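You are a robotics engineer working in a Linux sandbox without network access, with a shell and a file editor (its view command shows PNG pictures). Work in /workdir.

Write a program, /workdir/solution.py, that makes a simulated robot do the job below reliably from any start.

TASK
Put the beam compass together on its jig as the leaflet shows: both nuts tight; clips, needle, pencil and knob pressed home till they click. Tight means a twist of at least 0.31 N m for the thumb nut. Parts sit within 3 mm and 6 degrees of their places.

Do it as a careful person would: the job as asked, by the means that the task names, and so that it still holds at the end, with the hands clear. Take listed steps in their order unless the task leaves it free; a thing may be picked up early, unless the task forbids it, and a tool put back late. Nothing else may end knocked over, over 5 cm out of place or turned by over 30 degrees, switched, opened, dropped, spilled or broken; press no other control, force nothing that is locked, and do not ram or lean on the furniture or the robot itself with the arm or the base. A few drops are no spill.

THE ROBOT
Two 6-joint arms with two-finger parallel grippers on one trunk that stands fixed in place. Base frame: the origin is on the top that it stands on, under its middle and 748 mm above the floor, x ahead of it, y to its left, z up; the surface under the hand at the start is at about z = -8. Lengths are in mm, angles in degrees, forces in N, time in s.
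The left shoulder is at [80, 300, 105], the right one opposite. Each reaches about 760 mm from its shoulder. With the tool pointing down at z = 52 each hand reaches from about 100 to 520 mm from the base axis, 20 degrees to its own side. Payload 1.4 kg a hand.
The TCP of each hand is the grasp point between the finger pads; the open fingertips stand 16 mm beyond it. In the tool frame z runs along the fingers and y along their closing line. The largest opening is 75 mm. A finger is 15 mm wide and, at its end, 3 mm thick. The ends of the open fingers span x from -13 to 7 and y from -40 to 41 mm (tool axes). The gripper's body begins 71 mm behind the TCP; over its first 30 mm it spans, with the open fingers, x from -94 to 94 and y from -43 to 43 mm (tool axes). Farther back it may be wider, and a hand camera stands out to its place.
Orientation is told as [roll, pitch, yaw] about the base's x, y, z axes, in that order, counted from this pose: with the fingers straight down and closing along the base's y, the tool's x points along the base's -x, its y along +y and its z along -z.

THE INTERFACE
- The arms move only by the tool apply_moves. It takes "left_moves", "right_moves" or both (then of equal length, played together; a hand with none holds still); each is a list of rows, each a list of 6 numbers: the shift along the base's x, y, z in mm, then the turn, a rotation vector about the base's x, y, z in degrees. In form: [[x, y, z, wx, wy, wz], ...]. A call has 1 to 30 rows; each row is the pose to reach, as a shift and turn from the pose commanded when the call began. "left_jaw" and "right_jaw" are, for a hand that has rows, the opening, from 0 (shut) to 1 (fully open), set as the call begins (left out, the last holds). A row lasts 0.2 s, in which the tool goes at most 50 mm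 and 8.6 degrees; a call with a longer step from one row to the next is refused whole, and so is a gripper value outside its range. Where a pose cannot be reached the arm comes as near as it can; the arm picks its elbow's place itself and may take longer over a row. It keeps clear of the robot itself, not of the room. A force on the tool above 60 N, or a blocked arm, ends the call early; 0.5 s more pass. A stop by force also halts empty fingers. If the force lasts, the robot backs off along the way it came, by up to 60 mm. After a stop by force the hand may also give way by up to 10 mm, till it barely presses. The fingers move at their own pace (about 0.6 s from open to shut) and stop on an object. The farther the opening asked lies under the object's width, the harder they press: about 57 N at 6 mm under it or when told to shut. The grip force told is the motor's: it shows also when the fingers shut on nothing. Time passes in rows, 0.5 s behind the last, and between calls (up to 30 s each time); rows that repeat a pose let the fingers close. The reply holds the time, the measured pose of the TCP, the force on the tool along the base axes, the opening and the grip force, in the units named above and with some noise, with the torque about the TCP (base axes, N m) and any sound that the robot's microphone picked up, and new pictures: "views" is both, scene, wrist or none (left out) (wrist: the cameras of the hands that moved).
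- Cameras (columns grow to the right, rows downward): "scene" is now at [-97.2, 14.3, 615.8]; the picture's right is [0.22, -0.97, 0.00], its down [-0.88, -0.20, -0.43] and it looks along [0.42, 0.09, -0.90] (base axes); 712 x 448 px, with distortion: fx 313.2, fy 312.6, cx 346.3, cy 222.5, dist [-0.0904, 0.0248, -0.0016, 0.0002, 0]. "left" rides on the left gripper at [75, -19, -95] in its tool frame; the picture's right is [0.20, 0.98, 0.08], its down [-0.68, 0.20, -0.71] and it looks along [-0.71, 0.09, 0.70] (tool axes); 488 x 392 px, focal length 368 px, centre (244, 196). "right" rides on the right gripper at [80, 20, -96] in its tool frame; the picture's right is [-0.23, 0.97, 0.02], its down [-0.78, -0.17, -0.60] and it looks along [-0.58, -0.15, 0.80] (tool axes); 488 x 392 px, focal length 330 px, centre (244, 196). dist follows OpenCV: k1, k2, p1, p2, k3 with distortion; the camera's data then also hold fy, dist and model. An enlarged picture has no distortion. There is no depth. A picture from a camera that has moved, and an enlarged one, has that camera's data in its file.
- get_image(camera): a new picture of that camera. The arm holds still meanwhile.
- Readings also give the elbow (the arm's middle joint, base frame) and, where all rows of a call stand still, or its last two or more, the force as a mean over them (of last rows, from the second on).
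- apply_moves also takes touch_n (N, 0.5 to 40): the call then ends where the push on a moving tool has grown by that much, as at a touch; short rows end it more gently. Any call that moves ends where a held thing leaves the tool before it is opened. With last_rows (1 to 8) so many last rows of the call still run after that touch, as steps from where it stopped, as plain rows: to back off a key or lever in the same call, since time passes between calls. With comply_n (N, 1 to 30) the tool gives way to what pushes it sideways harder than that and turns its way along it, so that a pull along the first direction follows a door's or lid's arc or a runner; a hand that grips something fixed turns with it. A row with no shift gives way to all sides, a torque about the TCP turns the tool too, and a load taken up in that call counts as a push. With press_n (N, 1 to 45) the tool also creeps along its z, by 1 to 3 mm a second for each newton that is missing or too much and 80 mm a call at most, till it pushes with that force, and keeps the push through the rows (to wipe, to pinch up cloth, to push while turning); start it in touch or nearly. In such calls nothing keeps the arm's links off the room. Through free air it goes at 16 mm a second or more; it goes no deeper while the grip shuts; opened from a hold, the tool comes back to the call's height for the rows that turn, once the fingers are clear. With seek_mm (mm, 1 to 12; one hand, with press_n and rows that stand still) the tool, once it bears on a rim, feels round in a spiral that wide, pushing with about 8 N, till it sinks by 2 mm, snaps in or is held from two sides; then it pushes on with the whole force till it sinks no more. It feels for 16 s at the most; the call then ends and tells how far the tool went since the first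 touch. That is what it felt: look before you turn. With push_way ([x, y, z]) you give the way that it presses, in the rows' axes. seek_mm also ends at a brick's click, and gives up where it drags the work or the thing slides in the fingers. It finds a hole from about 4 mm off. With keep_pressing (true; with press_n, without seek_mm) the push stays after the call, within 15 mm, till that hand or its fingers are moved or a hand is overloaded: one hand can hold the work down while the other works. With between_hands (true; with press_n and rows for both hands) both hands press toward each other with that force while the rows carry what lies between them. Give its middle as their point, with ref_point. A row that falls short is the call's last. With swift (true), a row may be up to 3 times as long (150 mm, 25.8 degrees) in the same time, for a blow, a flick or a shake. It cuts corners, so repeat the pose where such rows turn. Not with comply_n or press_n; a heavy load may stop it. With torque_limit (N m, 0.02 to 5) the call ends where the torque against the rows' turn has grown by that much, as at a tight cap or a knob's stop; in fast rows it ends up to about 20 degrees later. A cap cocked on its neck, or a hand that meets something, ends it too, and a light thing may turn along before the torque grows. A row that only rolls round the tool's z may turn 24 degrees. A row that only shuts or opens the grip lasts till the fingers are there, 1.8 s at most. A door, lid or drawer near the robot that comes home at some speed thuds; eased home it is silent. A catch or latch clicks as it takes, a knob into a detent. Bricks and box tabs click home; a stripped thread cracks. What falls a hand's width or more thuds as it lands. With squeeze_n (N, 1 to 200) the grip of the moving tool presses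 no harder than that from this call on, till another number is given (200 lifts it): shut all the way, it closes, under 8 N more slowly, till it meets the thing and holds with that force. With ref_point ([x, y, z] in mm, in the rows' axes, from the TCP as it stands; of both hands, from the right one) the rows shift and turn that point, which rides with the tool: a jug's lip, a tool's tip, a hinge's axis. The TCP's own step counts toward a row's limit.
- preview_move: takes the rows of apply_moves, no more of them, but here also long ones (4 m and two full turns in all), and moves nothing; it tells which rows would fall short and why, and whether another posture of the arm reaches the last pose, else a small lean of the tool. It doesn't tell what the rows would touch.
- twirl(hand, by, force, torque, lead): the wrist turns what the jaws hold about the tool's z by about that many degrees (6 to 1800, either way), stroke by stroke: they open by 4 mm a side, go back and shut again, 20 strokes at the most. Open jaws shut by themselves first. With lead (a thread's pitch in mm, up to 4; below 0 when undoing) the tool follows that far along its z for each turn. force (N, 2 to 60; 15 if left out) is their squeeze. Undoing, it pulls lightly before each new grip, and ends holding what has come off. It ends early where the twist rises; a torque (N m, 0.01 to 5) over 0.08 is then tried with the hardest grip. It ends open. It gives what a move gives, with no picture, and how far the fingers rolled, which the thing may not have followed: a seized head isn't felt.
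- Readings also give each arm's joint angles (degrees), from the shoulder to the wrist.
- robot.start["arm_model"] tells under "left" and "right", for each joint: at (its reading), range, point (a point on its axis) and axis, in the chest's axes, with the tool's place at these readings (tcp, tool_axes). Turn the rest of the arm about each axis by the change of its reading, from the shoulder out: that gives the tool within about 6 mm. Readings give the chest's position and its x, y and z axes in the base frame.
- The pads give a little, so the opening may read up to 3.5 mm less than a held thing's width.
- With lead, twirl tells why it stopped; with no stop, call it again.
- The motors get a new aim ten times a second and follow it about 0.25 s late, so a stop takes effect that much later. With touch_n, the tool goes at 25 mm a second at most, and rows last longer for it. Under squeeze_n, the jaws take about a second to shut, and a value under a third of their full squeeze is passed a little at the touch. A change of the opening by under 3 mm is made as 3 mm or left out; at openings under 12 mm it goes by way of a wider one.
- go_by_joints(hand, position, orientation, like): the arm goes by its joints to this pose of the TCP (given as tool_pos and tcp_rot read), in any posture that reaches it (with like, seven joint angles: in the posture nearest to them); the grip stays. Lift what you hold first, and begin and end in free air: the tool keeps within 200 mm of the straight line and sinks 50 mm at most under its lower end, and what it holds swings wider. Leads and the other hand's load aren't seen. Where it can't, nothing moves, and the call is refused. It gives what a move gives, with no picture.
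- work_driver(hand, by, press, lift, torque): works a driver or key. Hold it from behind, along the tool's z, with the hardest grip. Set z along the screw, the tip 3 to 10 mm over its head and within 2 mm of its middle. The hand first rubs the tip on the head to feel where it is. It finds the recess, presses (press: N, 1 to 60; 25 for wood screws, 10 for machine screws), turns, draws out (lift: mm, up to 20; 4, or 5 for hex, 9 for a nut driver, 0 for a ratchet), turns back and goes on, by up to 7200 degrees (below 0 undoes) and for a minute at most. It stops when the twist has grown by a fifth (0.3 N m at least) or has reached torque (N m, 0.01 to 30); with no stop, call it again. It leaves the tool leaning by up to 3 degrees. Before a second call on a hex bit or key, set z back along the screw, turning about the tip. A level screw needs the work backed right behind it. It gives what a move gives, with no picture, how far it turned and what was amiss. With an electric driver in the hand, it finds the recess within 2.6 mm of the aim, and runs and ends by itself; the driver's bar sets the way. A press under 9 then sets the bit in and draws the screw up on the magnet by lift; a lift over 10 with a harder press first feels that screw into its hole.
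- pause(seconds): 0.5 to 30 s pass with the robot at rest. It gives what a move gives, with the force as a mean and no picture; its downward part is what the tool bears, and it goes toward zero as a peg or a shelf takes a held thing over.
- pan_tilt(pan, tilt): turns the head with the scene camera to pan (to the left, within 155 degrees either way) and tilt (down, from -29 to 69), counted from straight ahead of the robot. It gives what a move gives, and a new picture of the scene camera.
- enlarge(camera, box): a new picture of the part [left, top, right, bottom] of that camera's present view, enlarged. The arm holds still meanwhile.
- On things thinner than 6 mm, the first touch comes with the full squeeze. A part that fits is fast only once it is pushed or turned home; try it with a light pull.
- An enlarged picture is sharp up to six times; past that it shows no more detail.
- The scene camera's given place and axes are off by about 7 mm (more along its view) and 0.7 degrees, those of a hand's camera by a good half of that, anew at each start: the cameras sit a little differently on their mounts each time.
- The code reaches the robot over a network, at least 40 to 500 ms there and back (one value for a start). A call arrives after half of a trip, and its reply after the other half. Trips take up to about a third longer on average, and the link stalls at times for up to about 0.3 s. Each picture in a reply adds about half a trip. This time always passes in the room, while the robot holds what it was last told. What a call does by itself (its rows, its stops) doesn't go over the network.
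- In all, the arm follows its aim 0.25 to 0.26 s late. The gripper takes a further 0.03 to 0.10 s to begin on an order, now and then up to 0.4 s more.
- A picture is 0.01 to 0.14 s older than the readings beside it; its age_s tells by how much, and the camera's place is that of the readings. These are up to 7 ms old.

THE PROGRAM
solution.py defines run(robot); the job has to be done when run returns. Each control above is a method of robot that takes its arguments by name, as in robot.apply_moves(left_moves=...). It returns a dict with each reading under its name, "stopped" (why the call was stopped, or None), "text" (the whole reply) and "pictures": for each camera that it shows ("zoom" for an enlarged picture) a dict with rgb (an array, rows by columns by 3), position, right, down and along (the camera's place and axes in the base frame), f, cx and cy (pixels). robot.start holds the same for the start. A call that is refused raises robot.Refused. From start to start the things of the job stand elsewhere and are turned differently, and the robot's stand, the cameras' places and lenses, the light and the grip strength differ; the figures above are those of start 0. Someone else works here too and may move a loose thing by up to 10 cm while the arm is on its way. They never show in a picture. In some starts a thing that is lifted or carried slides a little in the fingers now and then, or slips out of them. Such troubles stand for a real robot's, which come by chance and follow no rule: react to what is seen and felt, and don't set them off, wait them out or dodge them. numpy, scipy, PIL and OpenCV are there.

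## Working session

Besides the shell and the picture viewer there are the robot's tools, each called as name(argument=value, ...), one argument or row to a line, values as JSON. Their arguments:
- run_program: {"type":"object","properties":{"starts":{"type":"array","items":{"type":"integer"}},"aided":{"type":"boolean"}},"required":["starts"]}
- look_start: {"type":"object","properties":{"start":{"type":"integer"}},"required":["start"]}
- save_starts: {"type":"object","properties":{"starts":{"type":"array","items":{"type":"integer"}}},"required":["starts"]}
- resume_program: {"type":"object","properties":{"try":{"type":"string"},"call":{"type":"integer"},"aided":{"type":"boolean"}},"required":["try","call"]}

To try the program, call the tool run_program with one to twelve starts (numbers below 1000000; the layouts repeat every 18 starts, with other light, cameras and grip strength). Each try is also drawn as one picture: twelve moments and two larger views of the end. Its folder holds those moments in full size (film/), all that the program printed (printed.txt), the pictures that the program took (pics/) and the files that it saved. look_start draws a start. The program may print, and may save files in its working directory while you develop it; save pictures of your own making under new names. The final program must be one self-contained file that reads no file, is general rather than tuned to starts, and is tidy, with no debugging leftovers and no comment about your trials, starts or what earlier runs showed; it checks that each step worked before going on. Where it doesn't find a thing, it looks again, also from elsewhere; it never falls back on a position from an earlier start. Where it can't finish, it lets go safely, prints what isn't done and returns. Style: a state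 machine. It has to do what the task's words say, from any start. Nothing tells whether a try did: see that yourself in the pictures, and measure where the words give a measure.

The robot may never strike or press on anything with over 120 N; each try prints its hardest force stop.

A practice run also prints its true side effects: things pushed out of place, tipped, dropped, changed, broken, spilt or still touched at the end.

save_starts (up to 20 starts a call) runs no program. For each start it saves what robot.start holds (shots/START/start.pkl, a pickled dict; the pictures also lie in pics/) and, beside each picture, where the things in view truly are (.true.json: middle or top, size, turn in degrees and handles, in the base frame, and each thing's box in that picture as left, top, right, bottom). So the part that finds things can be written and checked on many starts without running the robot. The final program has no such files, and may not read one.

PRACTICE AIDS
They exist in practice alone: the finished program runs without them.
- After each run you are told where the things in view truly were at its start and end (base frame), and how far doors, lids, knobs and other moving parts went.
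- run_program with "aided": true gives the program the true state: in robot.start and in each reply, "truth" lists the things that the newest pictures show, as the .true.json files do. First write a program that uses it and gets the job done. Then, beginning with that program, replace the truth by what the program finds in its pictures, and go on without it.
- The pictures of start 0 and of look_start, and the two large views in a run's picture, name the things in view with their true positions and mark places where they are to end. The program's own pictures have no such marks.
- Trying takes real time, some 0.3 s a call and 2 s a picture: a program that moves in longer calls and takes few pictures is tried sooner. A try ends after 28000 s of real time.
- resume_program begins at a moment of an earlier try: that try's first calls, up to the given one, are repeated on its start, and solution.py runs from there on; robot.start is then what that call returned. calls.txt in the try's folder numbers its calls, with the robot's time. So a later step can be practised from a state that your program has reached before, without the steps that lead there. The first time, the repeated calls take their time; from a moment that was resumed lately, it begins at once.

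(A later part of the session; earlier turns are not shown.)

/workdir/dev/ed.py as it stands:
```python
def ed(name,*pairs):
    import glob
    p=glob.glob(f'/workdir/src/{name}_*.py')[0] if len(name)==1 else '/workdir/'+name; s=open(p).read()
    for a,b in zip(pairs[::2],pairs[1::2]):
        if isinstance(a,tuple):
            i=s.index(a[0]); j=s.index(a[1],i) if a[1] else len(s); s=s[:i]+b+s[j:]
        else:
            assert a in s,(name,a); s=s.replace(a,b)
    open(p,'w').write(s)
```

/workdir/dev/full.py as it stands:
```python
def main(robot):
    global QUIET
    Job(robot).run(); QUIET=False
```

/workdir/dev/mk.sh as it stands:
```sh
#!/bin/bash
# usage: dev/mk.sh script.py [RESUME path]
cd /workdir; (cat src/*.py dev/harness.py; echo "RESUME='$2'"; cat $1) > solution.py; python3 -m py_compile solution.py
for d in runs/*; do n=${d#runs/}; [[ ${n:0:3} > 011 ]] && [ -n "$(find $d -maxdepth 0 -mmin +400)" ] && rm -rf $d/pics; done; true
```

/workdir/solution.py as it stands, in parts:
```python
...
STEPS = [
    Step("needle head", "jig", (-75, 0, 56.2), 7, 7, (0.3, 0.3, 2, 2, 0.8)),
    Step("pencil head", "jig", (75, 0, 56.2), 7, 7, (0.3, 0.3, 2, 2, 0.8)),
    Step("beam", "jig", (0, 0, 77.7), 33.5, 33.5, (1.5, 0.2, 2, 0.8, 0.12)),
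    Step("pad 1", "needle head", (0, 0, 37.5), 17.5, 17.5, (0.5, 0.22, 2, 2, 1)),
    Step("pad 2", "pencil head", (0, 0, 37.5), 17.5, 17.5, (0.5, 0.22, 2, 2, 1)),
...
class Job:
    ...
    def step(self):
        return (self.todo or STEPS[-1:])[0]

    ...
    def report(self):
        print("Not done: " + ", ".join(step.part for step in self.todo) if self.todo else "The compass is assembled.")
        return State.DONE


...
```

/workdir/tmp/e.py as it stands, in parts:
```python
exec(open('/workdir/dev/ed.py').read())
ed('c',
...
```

```bash
cd /workdir && cat src/i_assembly.py && cat src/h_planner.py
```

```text
# --------------------------------------------------------------------------- the assembly

@dataclass
class Step:
    """A part goes down onto its seat on the base.

    depth: how far above the seat it first may touch. entry: how far it then sinks without force.
    play: the misses along x and y, and about x, y and z, that still let it enter.
    taper: the length of its point, which enters easily.
    """
    part: str
    base: str
    seat: tuple
    depth: float
    entry: float
    play: tuple
    fastening: str = "place"
    taper: float = 0

    @property
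    def presser(self):
        return HANDS[self.base == "pencil head" or self.seat[0] > 0]

    @property
    def rest(self):
        return self.depth - self.entry

    @property
    def lift(self):
        return max(self.depth + 9, 17)


BOARD_SLIDE = 80
HEADS = ("needle head", "pencil head")
STEPS = [
    Step("needle head", "jig", (-75, 0, 56.2), 7, 7, (0.3, 0.3, 2, 2, 0.8)),
    Step("pencil head", "jig", (75, 0, 56.2), 7, 7, (0.3, 0.3, 2, 2, 0.8)),
    Step("beam", "jig", (0, 0, 77.7), 33.5, 33.5, (1.5, 0.2, 2, 0.8, 0.12)),
    Step("pad 1", "needle head", (0, 0, 37.5), 17.5, 17.5, (0.5, 0.22, 2, 2, 1)),
    Step("pad 2", "pencil head", (0, 0, 37.5), 17.5, 17.5, (0.5, 0.22, 2, 2, 1)),
    Step("nut 1", "needle head", (0, 0, 45.2), 9.8, 2, (0.5, 0.5, 2, 2, 90), "screw"),
    Step("nut 2", "pencil head", (0, 0, 45.2), 9.8, 2, (0.5, 0.5, 2, 2, 90), "screw"),
    Step("clip 1", "beam", (-112, 0, 1.55), 10.2, 8, (0.35, 0.4, 2, 2, 1.2), "press"),
    Step("clip 2", "beam", (112, 0, 1.55), 10.2, 8, (0.35, 0.4, 2, 2, 1.2), "press"),
    Step("needle", "needle head", (0, -30.1, -31.3), 52.8, 50, (0.8, 0.8, 1.5, 1.5, 90), "press", 18.8),
    Step("pencil", "pencil head", (0, -30.1, -31.3), 52.8, 50, (0.8, 0.8, 1.5, 1.5, 90), "press", 18.8),
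    Step("knob", "needle", (0, 0, 96.7), 11.9, 9, (0.5, 0.5, 2, 2, 90), "press"),
]


class Assembly:
    """Knows where each part belongs, and looks how far it is from there."""

    def __init__(self, things, belief, eyes):
        self.things, self.belief, self.eyes = things, belief, eyes
        self.jig, self.board = things["jig"], things["beam board"]

    def spot(self, thing, base):
        return (inverse(self.belief.pose(base)) @ self.belief.pose(thing))[:3, 3] / self.belief.scale

    def standing_pins(self):
        """Where on the beam board the needle and the pencil stand, as far as they do."""
        pins = [pin for pin in self.belief.located() if pin.kind.crown and pin.carrier is None and self.board.located]
        return {pin.name: self.spot(pin, self.board) for pin in pins if self.belief.pose(pin)[2, 2] > 0.95}

    def precautions(self):
        """Steps that put the needle and the pencil into the board's holders, if they stand free on their points."""
        tips = self.standing_pins()
        pairs = min((sorted((length((tips[name] - seat)[:2]), name, seat) for name, seat in zip(tips, seats))
                     for seats in itertools.permutations(HOLDER_SEATS)))
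        return [Step(name, self.board.name, seat, 52, 52, (0.7, 0.7, 1.5, 1.5, 90), "stow", 18.8)
                for apart, name, seat in pairs if apart > 6]

    def with_room(self, step):
        """The step, between two that slide the board away and back by a pin, if its holders hem the part in."""
        for name, tip in sorted(self.standing_pins().items(), key=lambda item: abs(item[1][0])):
            part, *holders = (length((tip - spot)[:2]) for spot in (self.spot(self.things[step.part], self.board), *HOLDER_SEATS))
            if part < 75 and min(holders) < 6 and not step.taper:
                to_jig = (inverse(self.belief.pose(self.jig)) @ self.belief.pose(self.board))[:3, :3]
                home, away = self.spot(self.things[name], self.jig), to_jig @ unit(-tip * (1, 1, 0)) * BOARD_SLIDE
                out, back = (Step(name, "jig", tuple(seat), 0, 0, (), "slide") for seat in (home + away, home))
                return [out, step, back]
        return [step]

    def follow_board(self, shift):
        """Moves the board and what is on it by so much in the belief, and looks where they have got to."""
        belief, top = self.belief, self.board.kind.shape.solids[0]
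        riders = [thing for thing in belief.located() if thing.kind.grips and thing.carrier is None
                  and np.all(np.abs(self.spot(thing, self.board)[:2]) < top.half[:2])]
        for thing in riders:
            belief.put(thing, inverse(belief.pose(self.board)) @ belief.pose(thing), spread(2, 3), self.board)
        belief.put(self.board, moved(belief.pose(self.board), shift), spread((8, 4, 2), (0.3, 0.3, 4)))
        self.eyes.look("scene", [self.board], border=40)
        for thing in riders:
            belief.hand_over(thing, None)

    def seat(self, step):
        """Where the step's part belongs, by where its base is now."""
        belief, base, jig = self.belief, self.things[step.base], self.belief.pose(self.jig)
        mouth = nearest_twin(base.kind, belief.pose(base), jig, belief.scale)
        mouth = mouth @ frame((step.seat + Z * step.depth) * belief.scale)
        pose = moved(mouth, turn=turn_onto(mouth[:3, 2], jig[:3, 2])) @ frame(-Z * step.depth * belief.scale)
        if step.part == "beam":
            first, second = (carry(inverse(pose) @ belief.pose(self.things[name]), 50 * Z * belief.scale)
                             for name in HEADS)
            pose = pose @ frame(Y * (first + second) / 2, turn_onto(X, (second - first) * (1, 1, 0)))
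        return pose

    def offset(self, step):
        """Shift and turn of the step's part from its seat, in the seat's axes."""
        part, seat, nose = self.things[step.part], self.seat(step), frame(Z * step.taper)
        pose = nearest_twin(part.kind, self.belief.pose(part), seat, self.belief.scale)
        return step_between(nose, inverse(seat) @ pose @ nose)

    def height(self, step):
        return self.offset(step)[2]

    def entered(self, step):
        offset = self.offset(step)
        return length(offset[:2]) < 3.5 and -5 < offset[2] < step.depth * self.belief.scale and length(offset[3:]) < 12

    def seated(self, step, slack=1):
        offset = self.offset(step) / slack
        return length(offset[:3]) < 2.5 and length(offset[3:]) < 5.5

    def tipped(self):
        """Looks whether the compass has tipped forward onto its points, which takes the nuts along."""
        shifts = []
        for step in (each for each in STEPS if each.fastening == "screw"):
            self.expect(step)
            self.belief.loosen(self.things[step.part], spread((0, 5, 1), (6, 0, 0)))
            self.watch(step, "scene")
            shifts.append(self.offset(step) @ (0, -1, 0, 1, 0, 0))
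            self.expect(step)
        return np.mean(shifts) > 4.5

    def nose(self, step):
        """The middle of the part's underside or, if it has a point, of that point's root."""
        return carry(self.seat(step), self.offset(step)[:3] + Z * step.taper)

    def tool_for(self, step, height):
        """The tool pose that holds the step's part so high above its seat."""
        part, seat = self.things[step.part], self.seat(step) @ frame(Z * height)
        pose = nearest_twin(part.kind, self.belief.pose(part), seat, self.belief.scale)
        return seat @ inverse(pose) @ self.belief.pose(part.carrier)

    def expect(self, step, height=0):
        """Supposes that the part sits so high above its seat."""
        part, pose = self.things[step.part], self.seat(step) @ frame(Z * height)
        doubt = spread((0.5, 0.5, 1), min(2, 60 / part.kind.shape.radius))
        self.belief.put(part, inverse(self.belief.pose(self.jig)) @ pose, doubt, self.jig)

    def unsettle(self):
        """Allows for what a touch does to the jig and the parts that sit loosely on it."""
        self.belief.loosen(self.jig, spread((0.2, 0.2, 0), (0, 0, 0.07)))
        for thing in self.belief.located():
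            if thing.carrier is self.jig:
                self.belief.stir(thing, (0.25, 0.25, 0.05), min(0.7, 25 / thing.kind.shape.radius))

    def watch(self, step, *cameras):
        """Looks at the step's part together with what it goes onto. Tells of the part what Eyes.observe does."""
        part = self.things[step.part]
        points = np.vstack([self.eyes.corners(part), carry(self.seat(step), circle(20, step.depth - 15))])
        names = dict.fromkeys(["jig", *(HEADS if step.part == "beam" else ()), step.base, step.part])
        things = [self.things[name] for name in names]
        verdicts = [self.eyes.look(camera, things, points, 12)[-1] for camera in cameras]
        return max((verdict for verdict in verdicts if verdict is not None), default=None)


# --------------------------------------------------------------------------- choosing a grasp

PITCHES = np.arange(-180, 180, 7.5)
SKEWS = list(itertools.product((0, -18, 18), (0, -15, 15, -30, 30, -42, 42), (0, 3.5)))
RELEASE_TILTS = (0, -8, 8, -15, 15)
STOPOVER_SPOTS = [(x, -44, 21.8) for x in (-120, 0, 120)] + [(x, 100, 0) for x in (-110, 0, 110)] + [(0, -125, 0)]
STOPOVER_COST = 6
KEPT_OFF_THE_FEET = (((-38, 0, -80), 137), ((80, 0, -120), 85))
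PRESSING_SAG = 6
STRETCHED_ELBOW = -35
UNSURVEYED = Shape([box((150, 400), 300, (0, 60), "paper")], spacing=100)


@dataclass
class Move:
    """A hand takes a thing, with its tool at a pose that counts from the thing, and brings it to the target.

    There it does what the ending names, after which the thing has the pose of the place."""
    hand: str
    tool: np.ndarray
    width: float
    opening: float
    standoff: float
    cost: float
    target: np.ndarray = None
    place: np.ndarray = None
    ending: str = "insert"


@dataclass
class Options:
    """Tool poses, by variant and grip, for taking or giving a thing at one place, with the costs for each hand.

    splays: how much wider the thing is in each variant, where the jaws come at it askew."""
    tools: np.ndarray
    costs: np.ndarray
    splays: np.ndarray
    leeway: np.ndarray
    spares: tuple = (20, 13, 8)
    neighbours: list = None
    openings: dict = field(default_factory=dict)

    def __post_init__(self):
        self.least = self.costs.min(axis=1)

    def charge(self, index, costs):
        self.costs[index] = costs
        self.least = self.costs.min(axis=1)


@lru_cache
def grips_of(kind, scale):
    """Tool poses in the thing's frame; of each the width between the fingers, the way back that clears it, and its flaw."""
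    found = []
    for grip, side, pitch in itertools.product(kind.grips, (-1, 1), PITCHES):
        along = rotation(grip.axis * pitch) @ (-Z if abs(grip.axis[2]) < 0.5 else Y)
        depth = grip.reach * scale - FINGERTIP - 2.5 * abs(math.sin(pitch * math.pi / 90))
        tool = frame(np.array(grip.point) * scale + along * depth,
                     np.c_[np.cross(side * grip.axis, along), side * grip.axis, along])
        inside = carry(inverse(tool), thinned(kind.shape.points, 200) * scale)
        standoff = FINGERTIP - inside[np.abs(inside[:, 0]) < 25, 2].min()
        if standoff < 55:
            found.append((tool, grip.width * scale, standoff + 6, grip.flaw))
    return [np.array(column) for column in zip(*found)]


def cheapest_route(taking, giving, toll):
    """The cost of up to three moves, and (role, hand, place, grip) of both ends of each; role 0 takes, 1 gives.

    Costs go by hand, place and grip. Place 0 is the start for taking and the goal for giving."""
    onward, levels = np.r_[0, np.full(giving.shape[1] - 1, np.inf)], []
    for _ in range(3):
        holding = giving + onward[:, None]
        lying = taking + holding.min(axis=1, keepdims=True)
        onward, levels = np.r_[0, lying.min(axis=(0, 2))[1:] + toll], [(lying, holding), *levels]
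    total, place, route = lying[:, 0].min(), 0, []
    for lying, holding in levels:
        side, grip = np.unravel_index(lying[:, place].argmin(), lying[:, place].shape)
        route.append((0, side, place, grip))
        place = holding[side, :, grip].argmin()
        route.append((1, side, place, grip))
        if place == 0:
            break
    return total, route


class Planner:
    """Finds grasps on one thing that bring it to a goal, if need be by way of stopovers or of the other hand."""

    def __init__(self, room, thing, lift=0, shunned=()):
        self.room, self.belief, self.thing, self.lift, self.shunned = room, room.belief, thing, lift, shunned
        self.pose, self.twins = self.belief.pose(thing), twins_of(thing.kind, self.belief.scale)
        self.grips, self.widths, self.standoffs, self.flaws = grips_of(thing.kind, round(self.belief.scale, 2))
        self.present = np.zeros(len(self.grips), bool)
        self.obstacles = room.obstacles(None, [thing], with_arm=False)
        for board in (each for each in self.belief.located() if each.kind.fittings):
            middle = self.belief.pose(board)[:3, 3]
            beyond = frame(middle, Z * math.copysign(90, middle[1] - room.table()[1, 3]))
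            if UNSURVEYED.clearance(carry(inverse(beyond), room.eyes.corners(thing))).min() > 35:
                self.obstacles.append((UNSURVEYED, beyond, 1))

    def add_present_grip(self):
        grip = inverse(self.thing.pose)
        like = np.abs(self.twins[:, None] @ self.grips - grip)[..., :3].sum(axis=(2, 3)).min(axis=0).argmin()
        self.grips, self.present = np.vstack([self.grips, [grip]]), np.r_[self.present, True]
        self.widths, self.standoffs = (np.r_[each, each[like]] for each in (self.widths, self.standoffs))
        self.flaws = np.r_[self.flaws, 0]

    def strain(self, hand, tools, grips):
        """A cost of each tool pose, endless unless the arm also reaches it lifted and drawn back."""
        poses = np.array([tools] * 3)
        poses[1, :, 2, 3] += self.lift
        poses[2, :, :3, 3] -= tools[:, :3, 2] * self.standoffs[grips, None]
        joints, margins = self.belief.joints_to_reach(hand, poses)
        margin = (margins - np.maximum(STRETCHED_ELBOW - joints[..., 2], 0) / 6).min(axis=0)
        lean = np.degrees(np.arccos(np.clip(-tools[:, 2, 2], -1, 1)))
        cost = np.minimum(lean / 25, 2) * lean / 25 + (np.maximum(14 - margin, 0) / 7) ** 2
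        cost += (joints[0, :, 5] / 100) ** 2 + (joints[0, :, 4] / 45) ** 4
        cost += ((self.grips[grips] @ (0, 0, FINGERTIP, 1))[:, 0] / 25) ** 2 + self.flaws[grips]
        cost += 12 * np.maximum(tools[:, 2] @ self.room.eyes.mount[hand][:, 2] + 0.35, 0)
        for foot, (point, radius) in itertools.product(ARM_FOOT.values(), KEPT_OFF_THE_FEET):
            room = np.linalg.norm((tools[:, :3] @ (*point, 1) - foot)[:, :2], axis=1) - radius
            cost += np.where(room > 0, (np.maximum(24 - room, 0) / 7) ** 2, np.inf)
        for failed_hand, failed in self.shunned:
            cost += (failed_hand == hand) * 8 * np.exp(-np.sum((joints[0] - failed) ** 2, axis=1) / 25 ** 2)
        return np.where(margin > 3 * ~self.present[grips], cost, np.inf)

    def options(self, poses, extras=0, skews=SKEWS[:1], leeway=0.1, **limits):
        """The options where the thing has one of these poses. A skewed grip is turned and drawn back at the tips."""
        skewed = np.array([frame(Z * (13 - back), (lean, 0, roll)) @ frame(-Z * 13) for lean, roll, back in skews])
        tools = (poses[:, None] @ self.grips @ skewed[:, None, None]).reshape(-1, len(self.grips), 4, 4)
        extras = (np.square(skews) @ (0.008, 0.004, 0.14))[:, None] + extras + np.zeros(len(poses))
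        upright = -tools[..., 2, 2] > np.where(tools[..., 2, 3] < 50, 0.55, -0.15)
        costs, (variants, grips) = np.full((2, *upright.shape), np.inf), np.nonzero(upright)
        for cost, hand in zip(costs, HANDS):
            cost[upright] = self.strain(hand, tools[upright], grips) + extras.flat[variants]
        splays = np.repeat([min(abs(roll) / 4, 7) for _, roll, _ in skews], len(poses))
        return Options(tools, costs, splays, np.maximum(leeway, 3.5 * self.present), **limits)

    def weigh_crowding(self, options, side):
        """Adds the nearness of other things to one hand's costs, with the best opening for each option.

        A wide leeway holds only for the end of the way in."""
        hand, costs = HANDS[side], options.costs[side]
        index = np.nonzero(costs < max(32, costs.min() + 15))
        joints, widths = self.belief.joints_to_reach(hand, options.tools[index])[0], self.widths[index[1]]
        leeway, best, openings = options.leeway[index[1]], np.full(len(joints), np.inf), np.zeros(len(joints))

        def gaps_with(jaws, hopeful, back=0):
            gaps = np.full(len(joints), -100.0)
            for some in (hopeful[k:k + 200] for k in range(0, len(hopeful), 200)):
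                probes = self.room.hand_probes(hand, jaws[some]) - (0, 0, back, 0)
                gaps[some] = self.room.gaps(hand, joints[some], probes, self.obstacles, 5)
            return gaps

        gaps = shut = gaps_with(widths, np.arange(len(joints)))
        for spare in options.spares[::-1]:
            jaws = widths + options.splays[index[0]] + spare
            gaps = np.minimum(gaps_with(jaws, np.flatnonzero(0.5 - gaps < leeway)), shut)
            cost = np.minimum((np.maximum(5 - gaps, 0) / 2.5) ** 2, 4) + (options.spares[0] - spare) / 10
            cost += np.where(0.5 - gaps < leeway, 8 * np.maximum(0.5 - gaps, 0) / leeway, np.inf)
            deep = np.flatnonzero((gaps < -1.5) & (cost < best))
            cost[deep[gaps_with(jaws, deep, 15)[deep] < -1.5]] = np.inf
            best, openings = np.minimum(cost, best), np.where(cost < best, jaws, openings)
        if len(joints):
            best += 5 * (self.room.sight(hand, joints, options.tools[index][:, :3] @ (0, 0, 12, 1), self.obstacles) < 0)
        if options.neighbours and len(joints):
            gaps = self.room.gaps(hand, joints, self.room.hand_probes(hand, openings), options.neighbours, 28)
            best += (np.maximum(28 - gaps, 0) / 14) ** 3
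        crowding, options.openings[side] = np.full(costs.shape, np.inf), np.zeros(costs.shape)
        crowding[index], options.openings[side][index] = best, openings
        options.charge(side, costs + crowding)

    def move(self, options, side, grip, *rest):
        variant = options.costs[side, :, grip].argmin()
        return Move(HANDS[side], inverse(self.pose) @ options.tools[variant, grip], self.widths[grip],
                    options.openings[side][variant, grip], self.standoffs[grip], *rest)

    def free_spots(self):
        """Poses in which the thing can stand on the jig's base or on the table by it, and whether that is the dark base."""
        kind, scale, jig = self.thing.kind, self.belief.scale, self.room.table()
        for spot, turn in itertools.product(np.array(STOPOVER_SPOTS), kind.stands):
            for yaw in range(0, dict(kind.rests)[turn], 30):
                pose = jig @ kind.resting(turn, yaw, spot * scale, scale)
                points = carry(pose, thinned(kind.shape.points, 100) * scale)
                if self.room.distances(points + 9 * Z, self.obstacles, 9).min() > 8:
                    yield pose, spot[2] > 0

    def stopovers(self):
        """(pose, ending, options to take, options to give). A stubby thing rights itself when let go at a tilt."""
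        kind, corners = self.thing.kind, self.thing.kind.shape.corners * self.belief.scale
        for pose, dark in self.free_spots():
            giving = taking = self.options(pose @ self.twins, dark * kind.stubby)
            if kind.stubby and pose[2, 2] > 0.9:
                poses = np.vstack([pose @ self.twins @ frame(turn=Y * tilt) for tilt in RELEASE_TILTS])
                poses[:, 2, 3] -= (corners @ poses[:, 2, :3].T).min(axis=0)
                giving = self.options(poses, np.repeat(np.abs(RELEASE_TILTS) / 8, len(self.twins)), spares=(11,))
            yield pose, "set_down", taking, giving

    def handovers(self):
        """Stopovers in the air, where the hands lean away from each other. Only the beam has room for both."""
        for ahead, yaw, roll in itertools.product((300, 360) * (self.thing.kind is BEAM), (-20, 0, 20), (-45, 45)):
            pose = frame((ahead, 0, 190), Z * yaw) @ frame(turn=X * roll)
            giving, taking = self.options(pose @ self.twins), self.options(pose @ self.twins)
            for options, side in ((giving, int(roll < 0)), (taking, int(roll > 0))):
                options.charge(1 - side, np.inf)
                options.charge((side, options.tools[..., 1, 2] * (2 * side - 1) < 0.5), np.inf)
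            yield pose, "hand_over", taking, giving

    def search(self, places, toll, reachable):
        """The first move of the cheapest route, or None. Crowding is weighed only where a route leads."""
        poses, endings, *roles = zip(*places)
        while True:
            total, route = cheapest_route(*(np.stack([each.least for each in role], axis=1) for role in roles), toll)
            if total == np.inf:
                return None
            ends = [(roles[role][place], side, grip) for role, side, place, grip in route]
            unweighed = [(options, side) for options, side, _ in ends if side not in options.openings]
            if unweighed:
                self.weigh_crowding(*unweighed[0])
                continue
            for options, side, grip in ends[int(self.present[ends[0][2]]):2]:
                variant = options.costs[side, :, grip].argmin()
                if not reachable(HANDS[side], options.tools[variant, grip]):
                    options.charge((side, variant, grip), np.inf)
                    break
            else:
                move, place = self.move(*ends[0], total), route[1][2]
                move.target = options.tools[variant, grip] @ inverse(move.tool)
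                move.place, move.ending = poses[place], endings[place]
                return move

    def first_move(self, goal, screwed, leeway, stops, reachable, giver=None):
        """How to begin bringing the thing to its goal, or None.

        The leeway allows for doubt about where it lies. A giver holds the thing out for the other hand."""
        holder = self.thing.carrier if self.thing.carrier in HANDS and not giver else None
        if holder:
            self.add_present_grip()

        def start(skews):
            options = self.options(self.pose @ self.twins, 0, skews, leeway=leeway)
            if holder:
                options.charge(..., np.inf)
                options.charge((HANDS.index(holder), 0, -1), 0)
                options.openings = dict.fromkeys((0, 1), np.zeros(options.costs.shape[1:]))
            if giver:
                options.charge(HANDS.index(giver), np.inf)
                options.neighbours = [(shape, pose, 1) for shape, pose in self.room.eyes.body(giver)]
            return options

        end = self.options(goal @ self.twins, spares=(9,))
        if screwed:
            end.charge((..., np.abs(end.tools[..., 2, 0] + 0.19) > np.where(self.present, 0.33, 0.2)), np.inf)
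            end.charge(..., end.costs + 10 * np.isinf(end.costs).mean(axis=1, keepdims=True) - 6)
        toll = STOPOVER_COST * (1 + stops)
        move = self.search([(goal, "insert", start(SKEWS[:1]), end)], toll, reachable)
        if move is None or move.cost > toll + 3:
            first = goal, "insert", start(SKEWS if self.thing.kind.stubby and not holder else SKEWS[:1]), end
            move = self.search([first, *self.stopovers(), *self.handovers()], toll, reachable)
        return move

    def sliding_move(self, goal, reachable):
        """A move that takes the thing to the goal's spot without turning the hand, or None."""
        here, there = (self.options(frame(pose[:3, 3], self.pose[:3, :3]) @ self.twins) for pose in (self.pose, goal))
        here.charge(..., here.costs + there.costs)
        return self.search([(goal, "slide", here, here)], 0, reachable)

    def pushing_grips(self, hand, neighbours=(), spares=(20, 13)):
        """Clearly different grips on the seated thing, the best for pushing down first, well off the neighbours."""
        self.pose = moved(self.belief.pose(self.thing), -Z * PRESSING_SAG)
        options, side = self.options(self.pose @ self.twins, spares=spares, neighbours=neighbours), HANDS.index(hand)
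        frames = link_frames(hand, self.belief.joints_to_reach(hand, options.tools)[0])
        levers = np.cross(joint_axes(frames), frames[..., 6:, :3, 3] - frames[..., :6, :3, 3])[..., 3:5, 2]
        options.charge(side, options.costs[side] + np.sum((levers / 85) ** 4, axis=-1))
        self.weigh_crowding(options, side)
        moves = []
        while len(moves) < 6 and options.least[side].min() < np.inf:
            moves.append(self.move(options, side, options.least[side].argmin(), options.least[side].min()))
            alike = np.sum(options.tools[..., :3, :3] * (self.pose @ moves[-1].tool)[:3, :3], axis=(2, 3)) > 2.88
            options.charge((side, alike), np.inf)
        if not moves:
            raise Trouble(f"the {hand} hand finds no grip on the {self.thing.name}")
        return moves
```

```bash
cd /workdir && cat dev/harness.py && cat dev/lg.sh dev/rg.sh
```

```text
# ===================== development harness (not part of the final program)
import pickle, os, sys, time, traceback, re
np.set_printoptions(precision=2, suppress=True, linewidth=200)
class Dev: calls=0; file=None; link=None; truth={}; last=None; job=None
def log(*a):
    if Dev.file is None: Dev.file=open('log.txt','w',buffering=1)
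    print(f"{Dev.calls} {Dev.link.reading['time_s'] if Dev.link else 0:.0f}s",*a,file=Dev.file)
_call=Link.call
def call(self,name,**k):
    Dev.link=self; Dev.calls+=1
    try: r=_call(self,name,**k)
    except Trouble as e: log('REFUSED',e); raise
    for t in r.get('truth') or []: Dev.truth[t['name'],tuple(t.get('centre',()))]=dict(t,call=Dev.calls)
    if name=='preview_move' and 'short' in r['text']: log('  preview',r['text'][:330].replace('\n',' | '))
    if name not in('enlarge','get_image','preview_move'):
        extra=[l for l in r['text'].split('\n') if l and not re.match(r'(time_s|left_|right_|chest|head pan|truth|stops so far|.*joints allow)',l)]
        if r['stopped'] or (extra and name!='pan_tilt') or name in('twirl',) or 'sound' in r: log('  CALL',name,{a:b for a,b in k.items() if 'moves' not in a},' | '.join(extra)[:400])
    return r
Link.call=call
_sight=Eyes.sight
def sight(self,pic,t,*a):
    s=_sight(self,pic,t,*a); Dev.sights=getattr(Dev,'sights',[])[-3:]+[s]; return s
Eyes.sight=sight
_observe=Eyes.observe
def observe(self,pic,t,*a):
    Dev.sights=[]; B=self.belief; M0,S0=B.relative(self.viewer(pic),t); D0=B.doubt(S0); r=_observe(self,pic,t,*a); M,_=B.relative(self.viewer(pic),t)
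    d=step_between(M0,M)
    log('   see',pic.camera,t.name,r,' '.join(f'[{s.score:.2f} e{s.edges:.2f} b{s.bare_edges:.2f} c{s.colour:.2f} sh{s.share:.2f} su{s.surprise:.0f}]' for s in Dev.sights if s),f'd {length(d[:3]):.1f}mm {length(d[3:]):.1f}deg')
    if DUMP: 
        os.makedirs('dump',exist_ok=True); sh={id(v):k for k,v in _shared().items()}
        pickle.dump(dict(camera=pic.camera,white=pic.white,f=pic.focal,c=pic.centre+.5,jpg=cv2.imencode('.jpg',pic.rgb[...,::-1],[1,95,cv2.IMWRITE_JPEG_SAMPLING_FACTOR,cv2.IMWRITE_JPEG_SAMPLING_FACTOR_444])[1],kind=sh[id(t.kind)],M0=M0,M=M,doubt=D0,ok=r,best=max(filter(None,Dev.sights),key=lambda s:s.score).pose if any(Dev.sights) else None,
            screens=[(_shapes()[id(a)],b,c) for a,b,c in self.screens(pic,t,M0)]),open(f'dump/{Dev.calls:04d}_{t.name.replace(" ","")}.pkl','wb'))
    if OVERLAYS:
        if not hasattr(pic,'ov'): pic.ov=pic.rgb.copy(); pic.n=Dev.calls
        o=Outline(pic,t.kind.shape,M,self.screens(pic,t,M),600); q=np.round(o.pixels).astype(int)
        for dx,dy in((0,0),(1,0),(0,1),(1,1)): pic.ov[q[:,1]+dy,q[:,0]+dx]=(0,255,0) if r else (255,0,255)
        os.makedirs('ov',exist_ok=True); cv2.imwrite(f'ov/{pic.n:04d}.jpg',pic.ov[...,::-1])
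    return r
Eyes.observe=observe
OVERLAYS=True; DUMP=False
def _shapes(): return {**{id(v.shape):k+'.shape' for k,v in globals().items() if isinstance(v,Kind)},**{id(v):f'FINGERS[{k}]' for k,v in FINGERS.items()},**{id(v):f'ARM_BODY[{k}]' for k,v in ARM_BODY.items()},id(CAMERA_BODY):'CAMERA_BODY'}
def _shared(): return {k:v for k,v in globals().items() if isinstance(v,(Kind,Shape)) or (isinstance(v,type) and v.__module__==Kind.__module__)}
def checkpoint(job,tag):
    ids={id(v):k for k,v in _shared().items()}; ids[id(job.link.robot)]='robot'; ids[id(job.finder.tiles)]='tiles'
    class P(pickle.Pickler):
        def persistent_id(s,o): return ids.get(id(o))
    os.makedirs('ck',exist_ok=True)
    with open(f'ck/{Dev.calls}.pkl','wb') as f: P(f).dump((job,Dev.calls,Dev.truth))
    log('CHECKPOINT',tag,f'cpu {time.process_time():.0f}')
def restore(path,robot):
    class U(pickle.Unpickler):
        def persistent_load(s,k): return robot if k=='robot' else {} if k=='tiles' else globals()[k]
    job,Dev.calls,Dev.truth=U(open(path,'rb')).load(); Dev.link=job.link
    if 'hand' not in job.__dict__: job.hand=job.hands[job.move.hand if job.move else 'left']
    job.__dict__.setdefault('upright',False); job.assembly.board=job.things['beam board']
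    if int(re.search(r'runs/(\d+)',path)[1])<39:
        for h in job.hands.values(): h.arm.lags={w:FRICTION_LAG.copy() for w in(-1,1)}
    b=job.things['head board']
    if not b.kind.fittings:
        a,c=b.kind.shape.high[:2]; b.kind=head_board_kind(min(a,c),max(a,c))
        if a>c: b.pose=b.pose@frame(turn=Z*90); job.belief.placed={}
    return job
def photo(job,cam,point,border,tag=''):
    p=job.eyes.snap(cam,np.array(point,float),border); os.makedirs('ov',exist_ok=True); cv2.imwrite(f'ov/{Dev.calls:04d}.jpg',p.rgb[...,::-1]); log('photo',cam,tag)
def watcher(J,hand,point,dist=260):
    v=J.hands[hand].viewpoints(point,dist); cams=J.belief.frames(hand,v)[:,6]@J.eyes.mount[hand]; other=J.hands[HANDS[hand=='left']].arm.pose[:3,3]
    d=np.linalg.norm(J.belief.frames(hand,v)[:,6,:2,3]-other[:2],axis=1)-0.5*cams[:,2,3]; J.hands[hand].arm.travel(v[d.argmax()],75)
def run(robot):
    try: main(robot)
    except Exception: log('\n'.join(l for l in traceback.format_exc().split('\n') if not l.startswith('    '))); print('crashed')
    log('END cpu',round(time.process_time()))
    if QUIET: robot.pan_tilt(pan=0,tilt=-29)
QUIET=True
def aim(self,look,miss,allowed,tries,*a):
    def m():
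        s,p=miss(); ax=unit(allowed.T); log('  miss',ax@s,'F',self.link.force(self.name)); Dev.n+=1; return s,p
    Dev.n=0; r=_aim(self,look,m,allowed,tries,*a)
    if tries>5 or r>1: log(' aim',Dev.n,round(r,1))
    return r
_aim=Hand.aim; Hand.aim=aim
def _wrap(name):
    f=getattr(Job,name)
    def g(J):
        if name in('choose_step','insert','press','brace','screw','recover','set_down','hand_over','carry','inspect','take'): checkpoint(J,name+(' '+J.step.part if J.todo else ''))
        t=time.process_time(); step=J.step if J.todo else None
        try: r=f(J)
        except Trouble as e:
            log('TROUBLE',name,e)
            if len(J.attempt.setbacks)>=MAXTROUBLE: raise RuntimeError('too many')
            raise
        if name=='survey': log('SURVEY',round(J.belief.scale,3),*[f"{t.name}{carry(J.belief.pose(t),t.kind.shape.middle).round() if t.located else ' MISSING'}" for t in J.things.values()])
        if name=='stand_up' and not J.upright: log('STOOD UP',J.hand.name,round(J.move.cost,1))
        if name=='inspect':
            for s in STEPS: log('FINAL',s.part,J.assembly.offset(s).round(1))
        if name in('plan','approach','brace','press','hand_over') and J.move: m=J.move; log('PLAN',step.part,m.hand,m.ending,f'cost {m.cost:.1f} open {m.opening:.0f} lean {angle_between((J.belief.pose(J.part)@m.tool)[:3,2],-Z):.0f}/{angle_between((m.target@m.tool)[:3,2],-Z) if m.target is not None else 0:.0f} cpu {time.process_time()-t:.1f}')
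        if name in('insert','verify','place'): log(name.upper(),step.part,J.assembly.offset(step).round(1))
        return r
    g.__name__=name; setattr(Job,name,g)
MAXTROUBLE=7
def examine(self,c,t,p):
    r=_examine(self,c,t,p); log('  exam',c,t.name,round(r[0],2),carry(r[1],t.kind.shape.middle).round(),'up',r[1][2,:3].round(1)); return r
_examine=Finder.examine; Finder.examine=examine
for _s in State:
    if _s.value and hasattr(Job,_s.value): _wrap(_s.value)
def wind(self,step,g):
    a=self.arm.joints[5]; h=self.assembly.height(step); r=_wind(self,step,g); log(' wind',round(h,1),round(a-self.arm.joints[5]),r); return r
_wind=Hand.wind; Hand.wind=wind
def push(self,q,f):
    p=self.pose; r=_push(self,q,f); log('  push',self.hand[0],f.round(),'F',self.link.force(self.hand).round(),self.link.moment(self.hand).round(1),'d',step_between(p,self.pose).round(1),self.link.clicked); return r
_push=Arm.push; Arm.push=push
def dip(self,point,depth,*a):
    z=self.pose[2,3]; _dip(self,point,depth,*a); log(' dip',round(depth,1),round(z-self.pose[2,3],1),self.link.force(self.hand))
_dip=Arm.dip; Arm.dip=dip
def nudge(self,steps):
    q=self.motors.copy(); _nudge(self,steps); log('  nudge',steps,'got',self.motors-q)
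_nudge=Arm.nudge; Arm.nudge=nudge
def follow(self,way,pace,*a,**k):
    q=self.joints.copy(); lags={w:l.copy() for w,l in self.lags.items()}; _follow(self,way,pace,*a,**k)
    if k.get('free',True):
        with open('lags.txt','a') as f: print(*np.r_[HANDS.index(self.hand),pace,self.joints,joint_loads(self.hand,self.joints),self.ways,way[-1]-(way[-2] if len(way)>1 else q),np.where(self.ways>0,lags[1],lags[-1])+(way[-1]-self.joints)*self.ways].round(2),file=f)
_follow=Arm.follow; Arm.follow=follow
def settle(self,t):
    p=self.belief.pose(t)[:3,3].copy(); _settle(self,t); log('  exam settle',t.name,(self.belief.pose(t)[:3,3]-p).round(1))
def watch(self,step,*c):
    r=_watch(self,step,*c)
    if sys._getframe(1).f_code.co_name=='tipped': log(' tipped',self.offset(step).round(1))
    return r
_watch=Assembly.watch; Assembly.watch=watch
_settle=Finder.settle; Finder.settle=settle
#!/bin/bash
# lg.sh run pattern-to-drop
d=$(python3 -c "import sys;sys.path.insert(0,'/workdir/dev');from ov import rundir;print(rundir('$1'))"); grep -Ev "${2:-xxxx}" $d/log.txt | sed 's/\. / /g; s/\.\]/]/g; s/  */ /g; s/\[ /[/g; s/ \]/]/g; s/-0\([] ]\)/0\1/g' | cut -c1-${3:-170}
#!/bin/bash
# rg.sh run from to [drop] [width]
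/workdir/dev/lg.sh $1 "${4:-nudge|CHECKP}" ${5:-120} | awk -v a=$2 -v b=$3 '$1>=a && $1<=b' | cut -d' ' -f1,3-
```

```bash
cd /workdir && python3 - <<'E'
exec(open('/workdir/dev/ed.py').read())
ed('k','''        print("Not done: " + ", ".join(step.part for step in self.todo) if self.todo else "The compass is assembled.")
''','''        undone = [step.part for step in self.todo if step in STEPS]
        print("Not done: " + ", ".join(undone) if undone else "The compass is assembled.")
''')
E
dev/mk.sh dev/full.py && wc -l solution.py
```

```text
3054 solution.py
```

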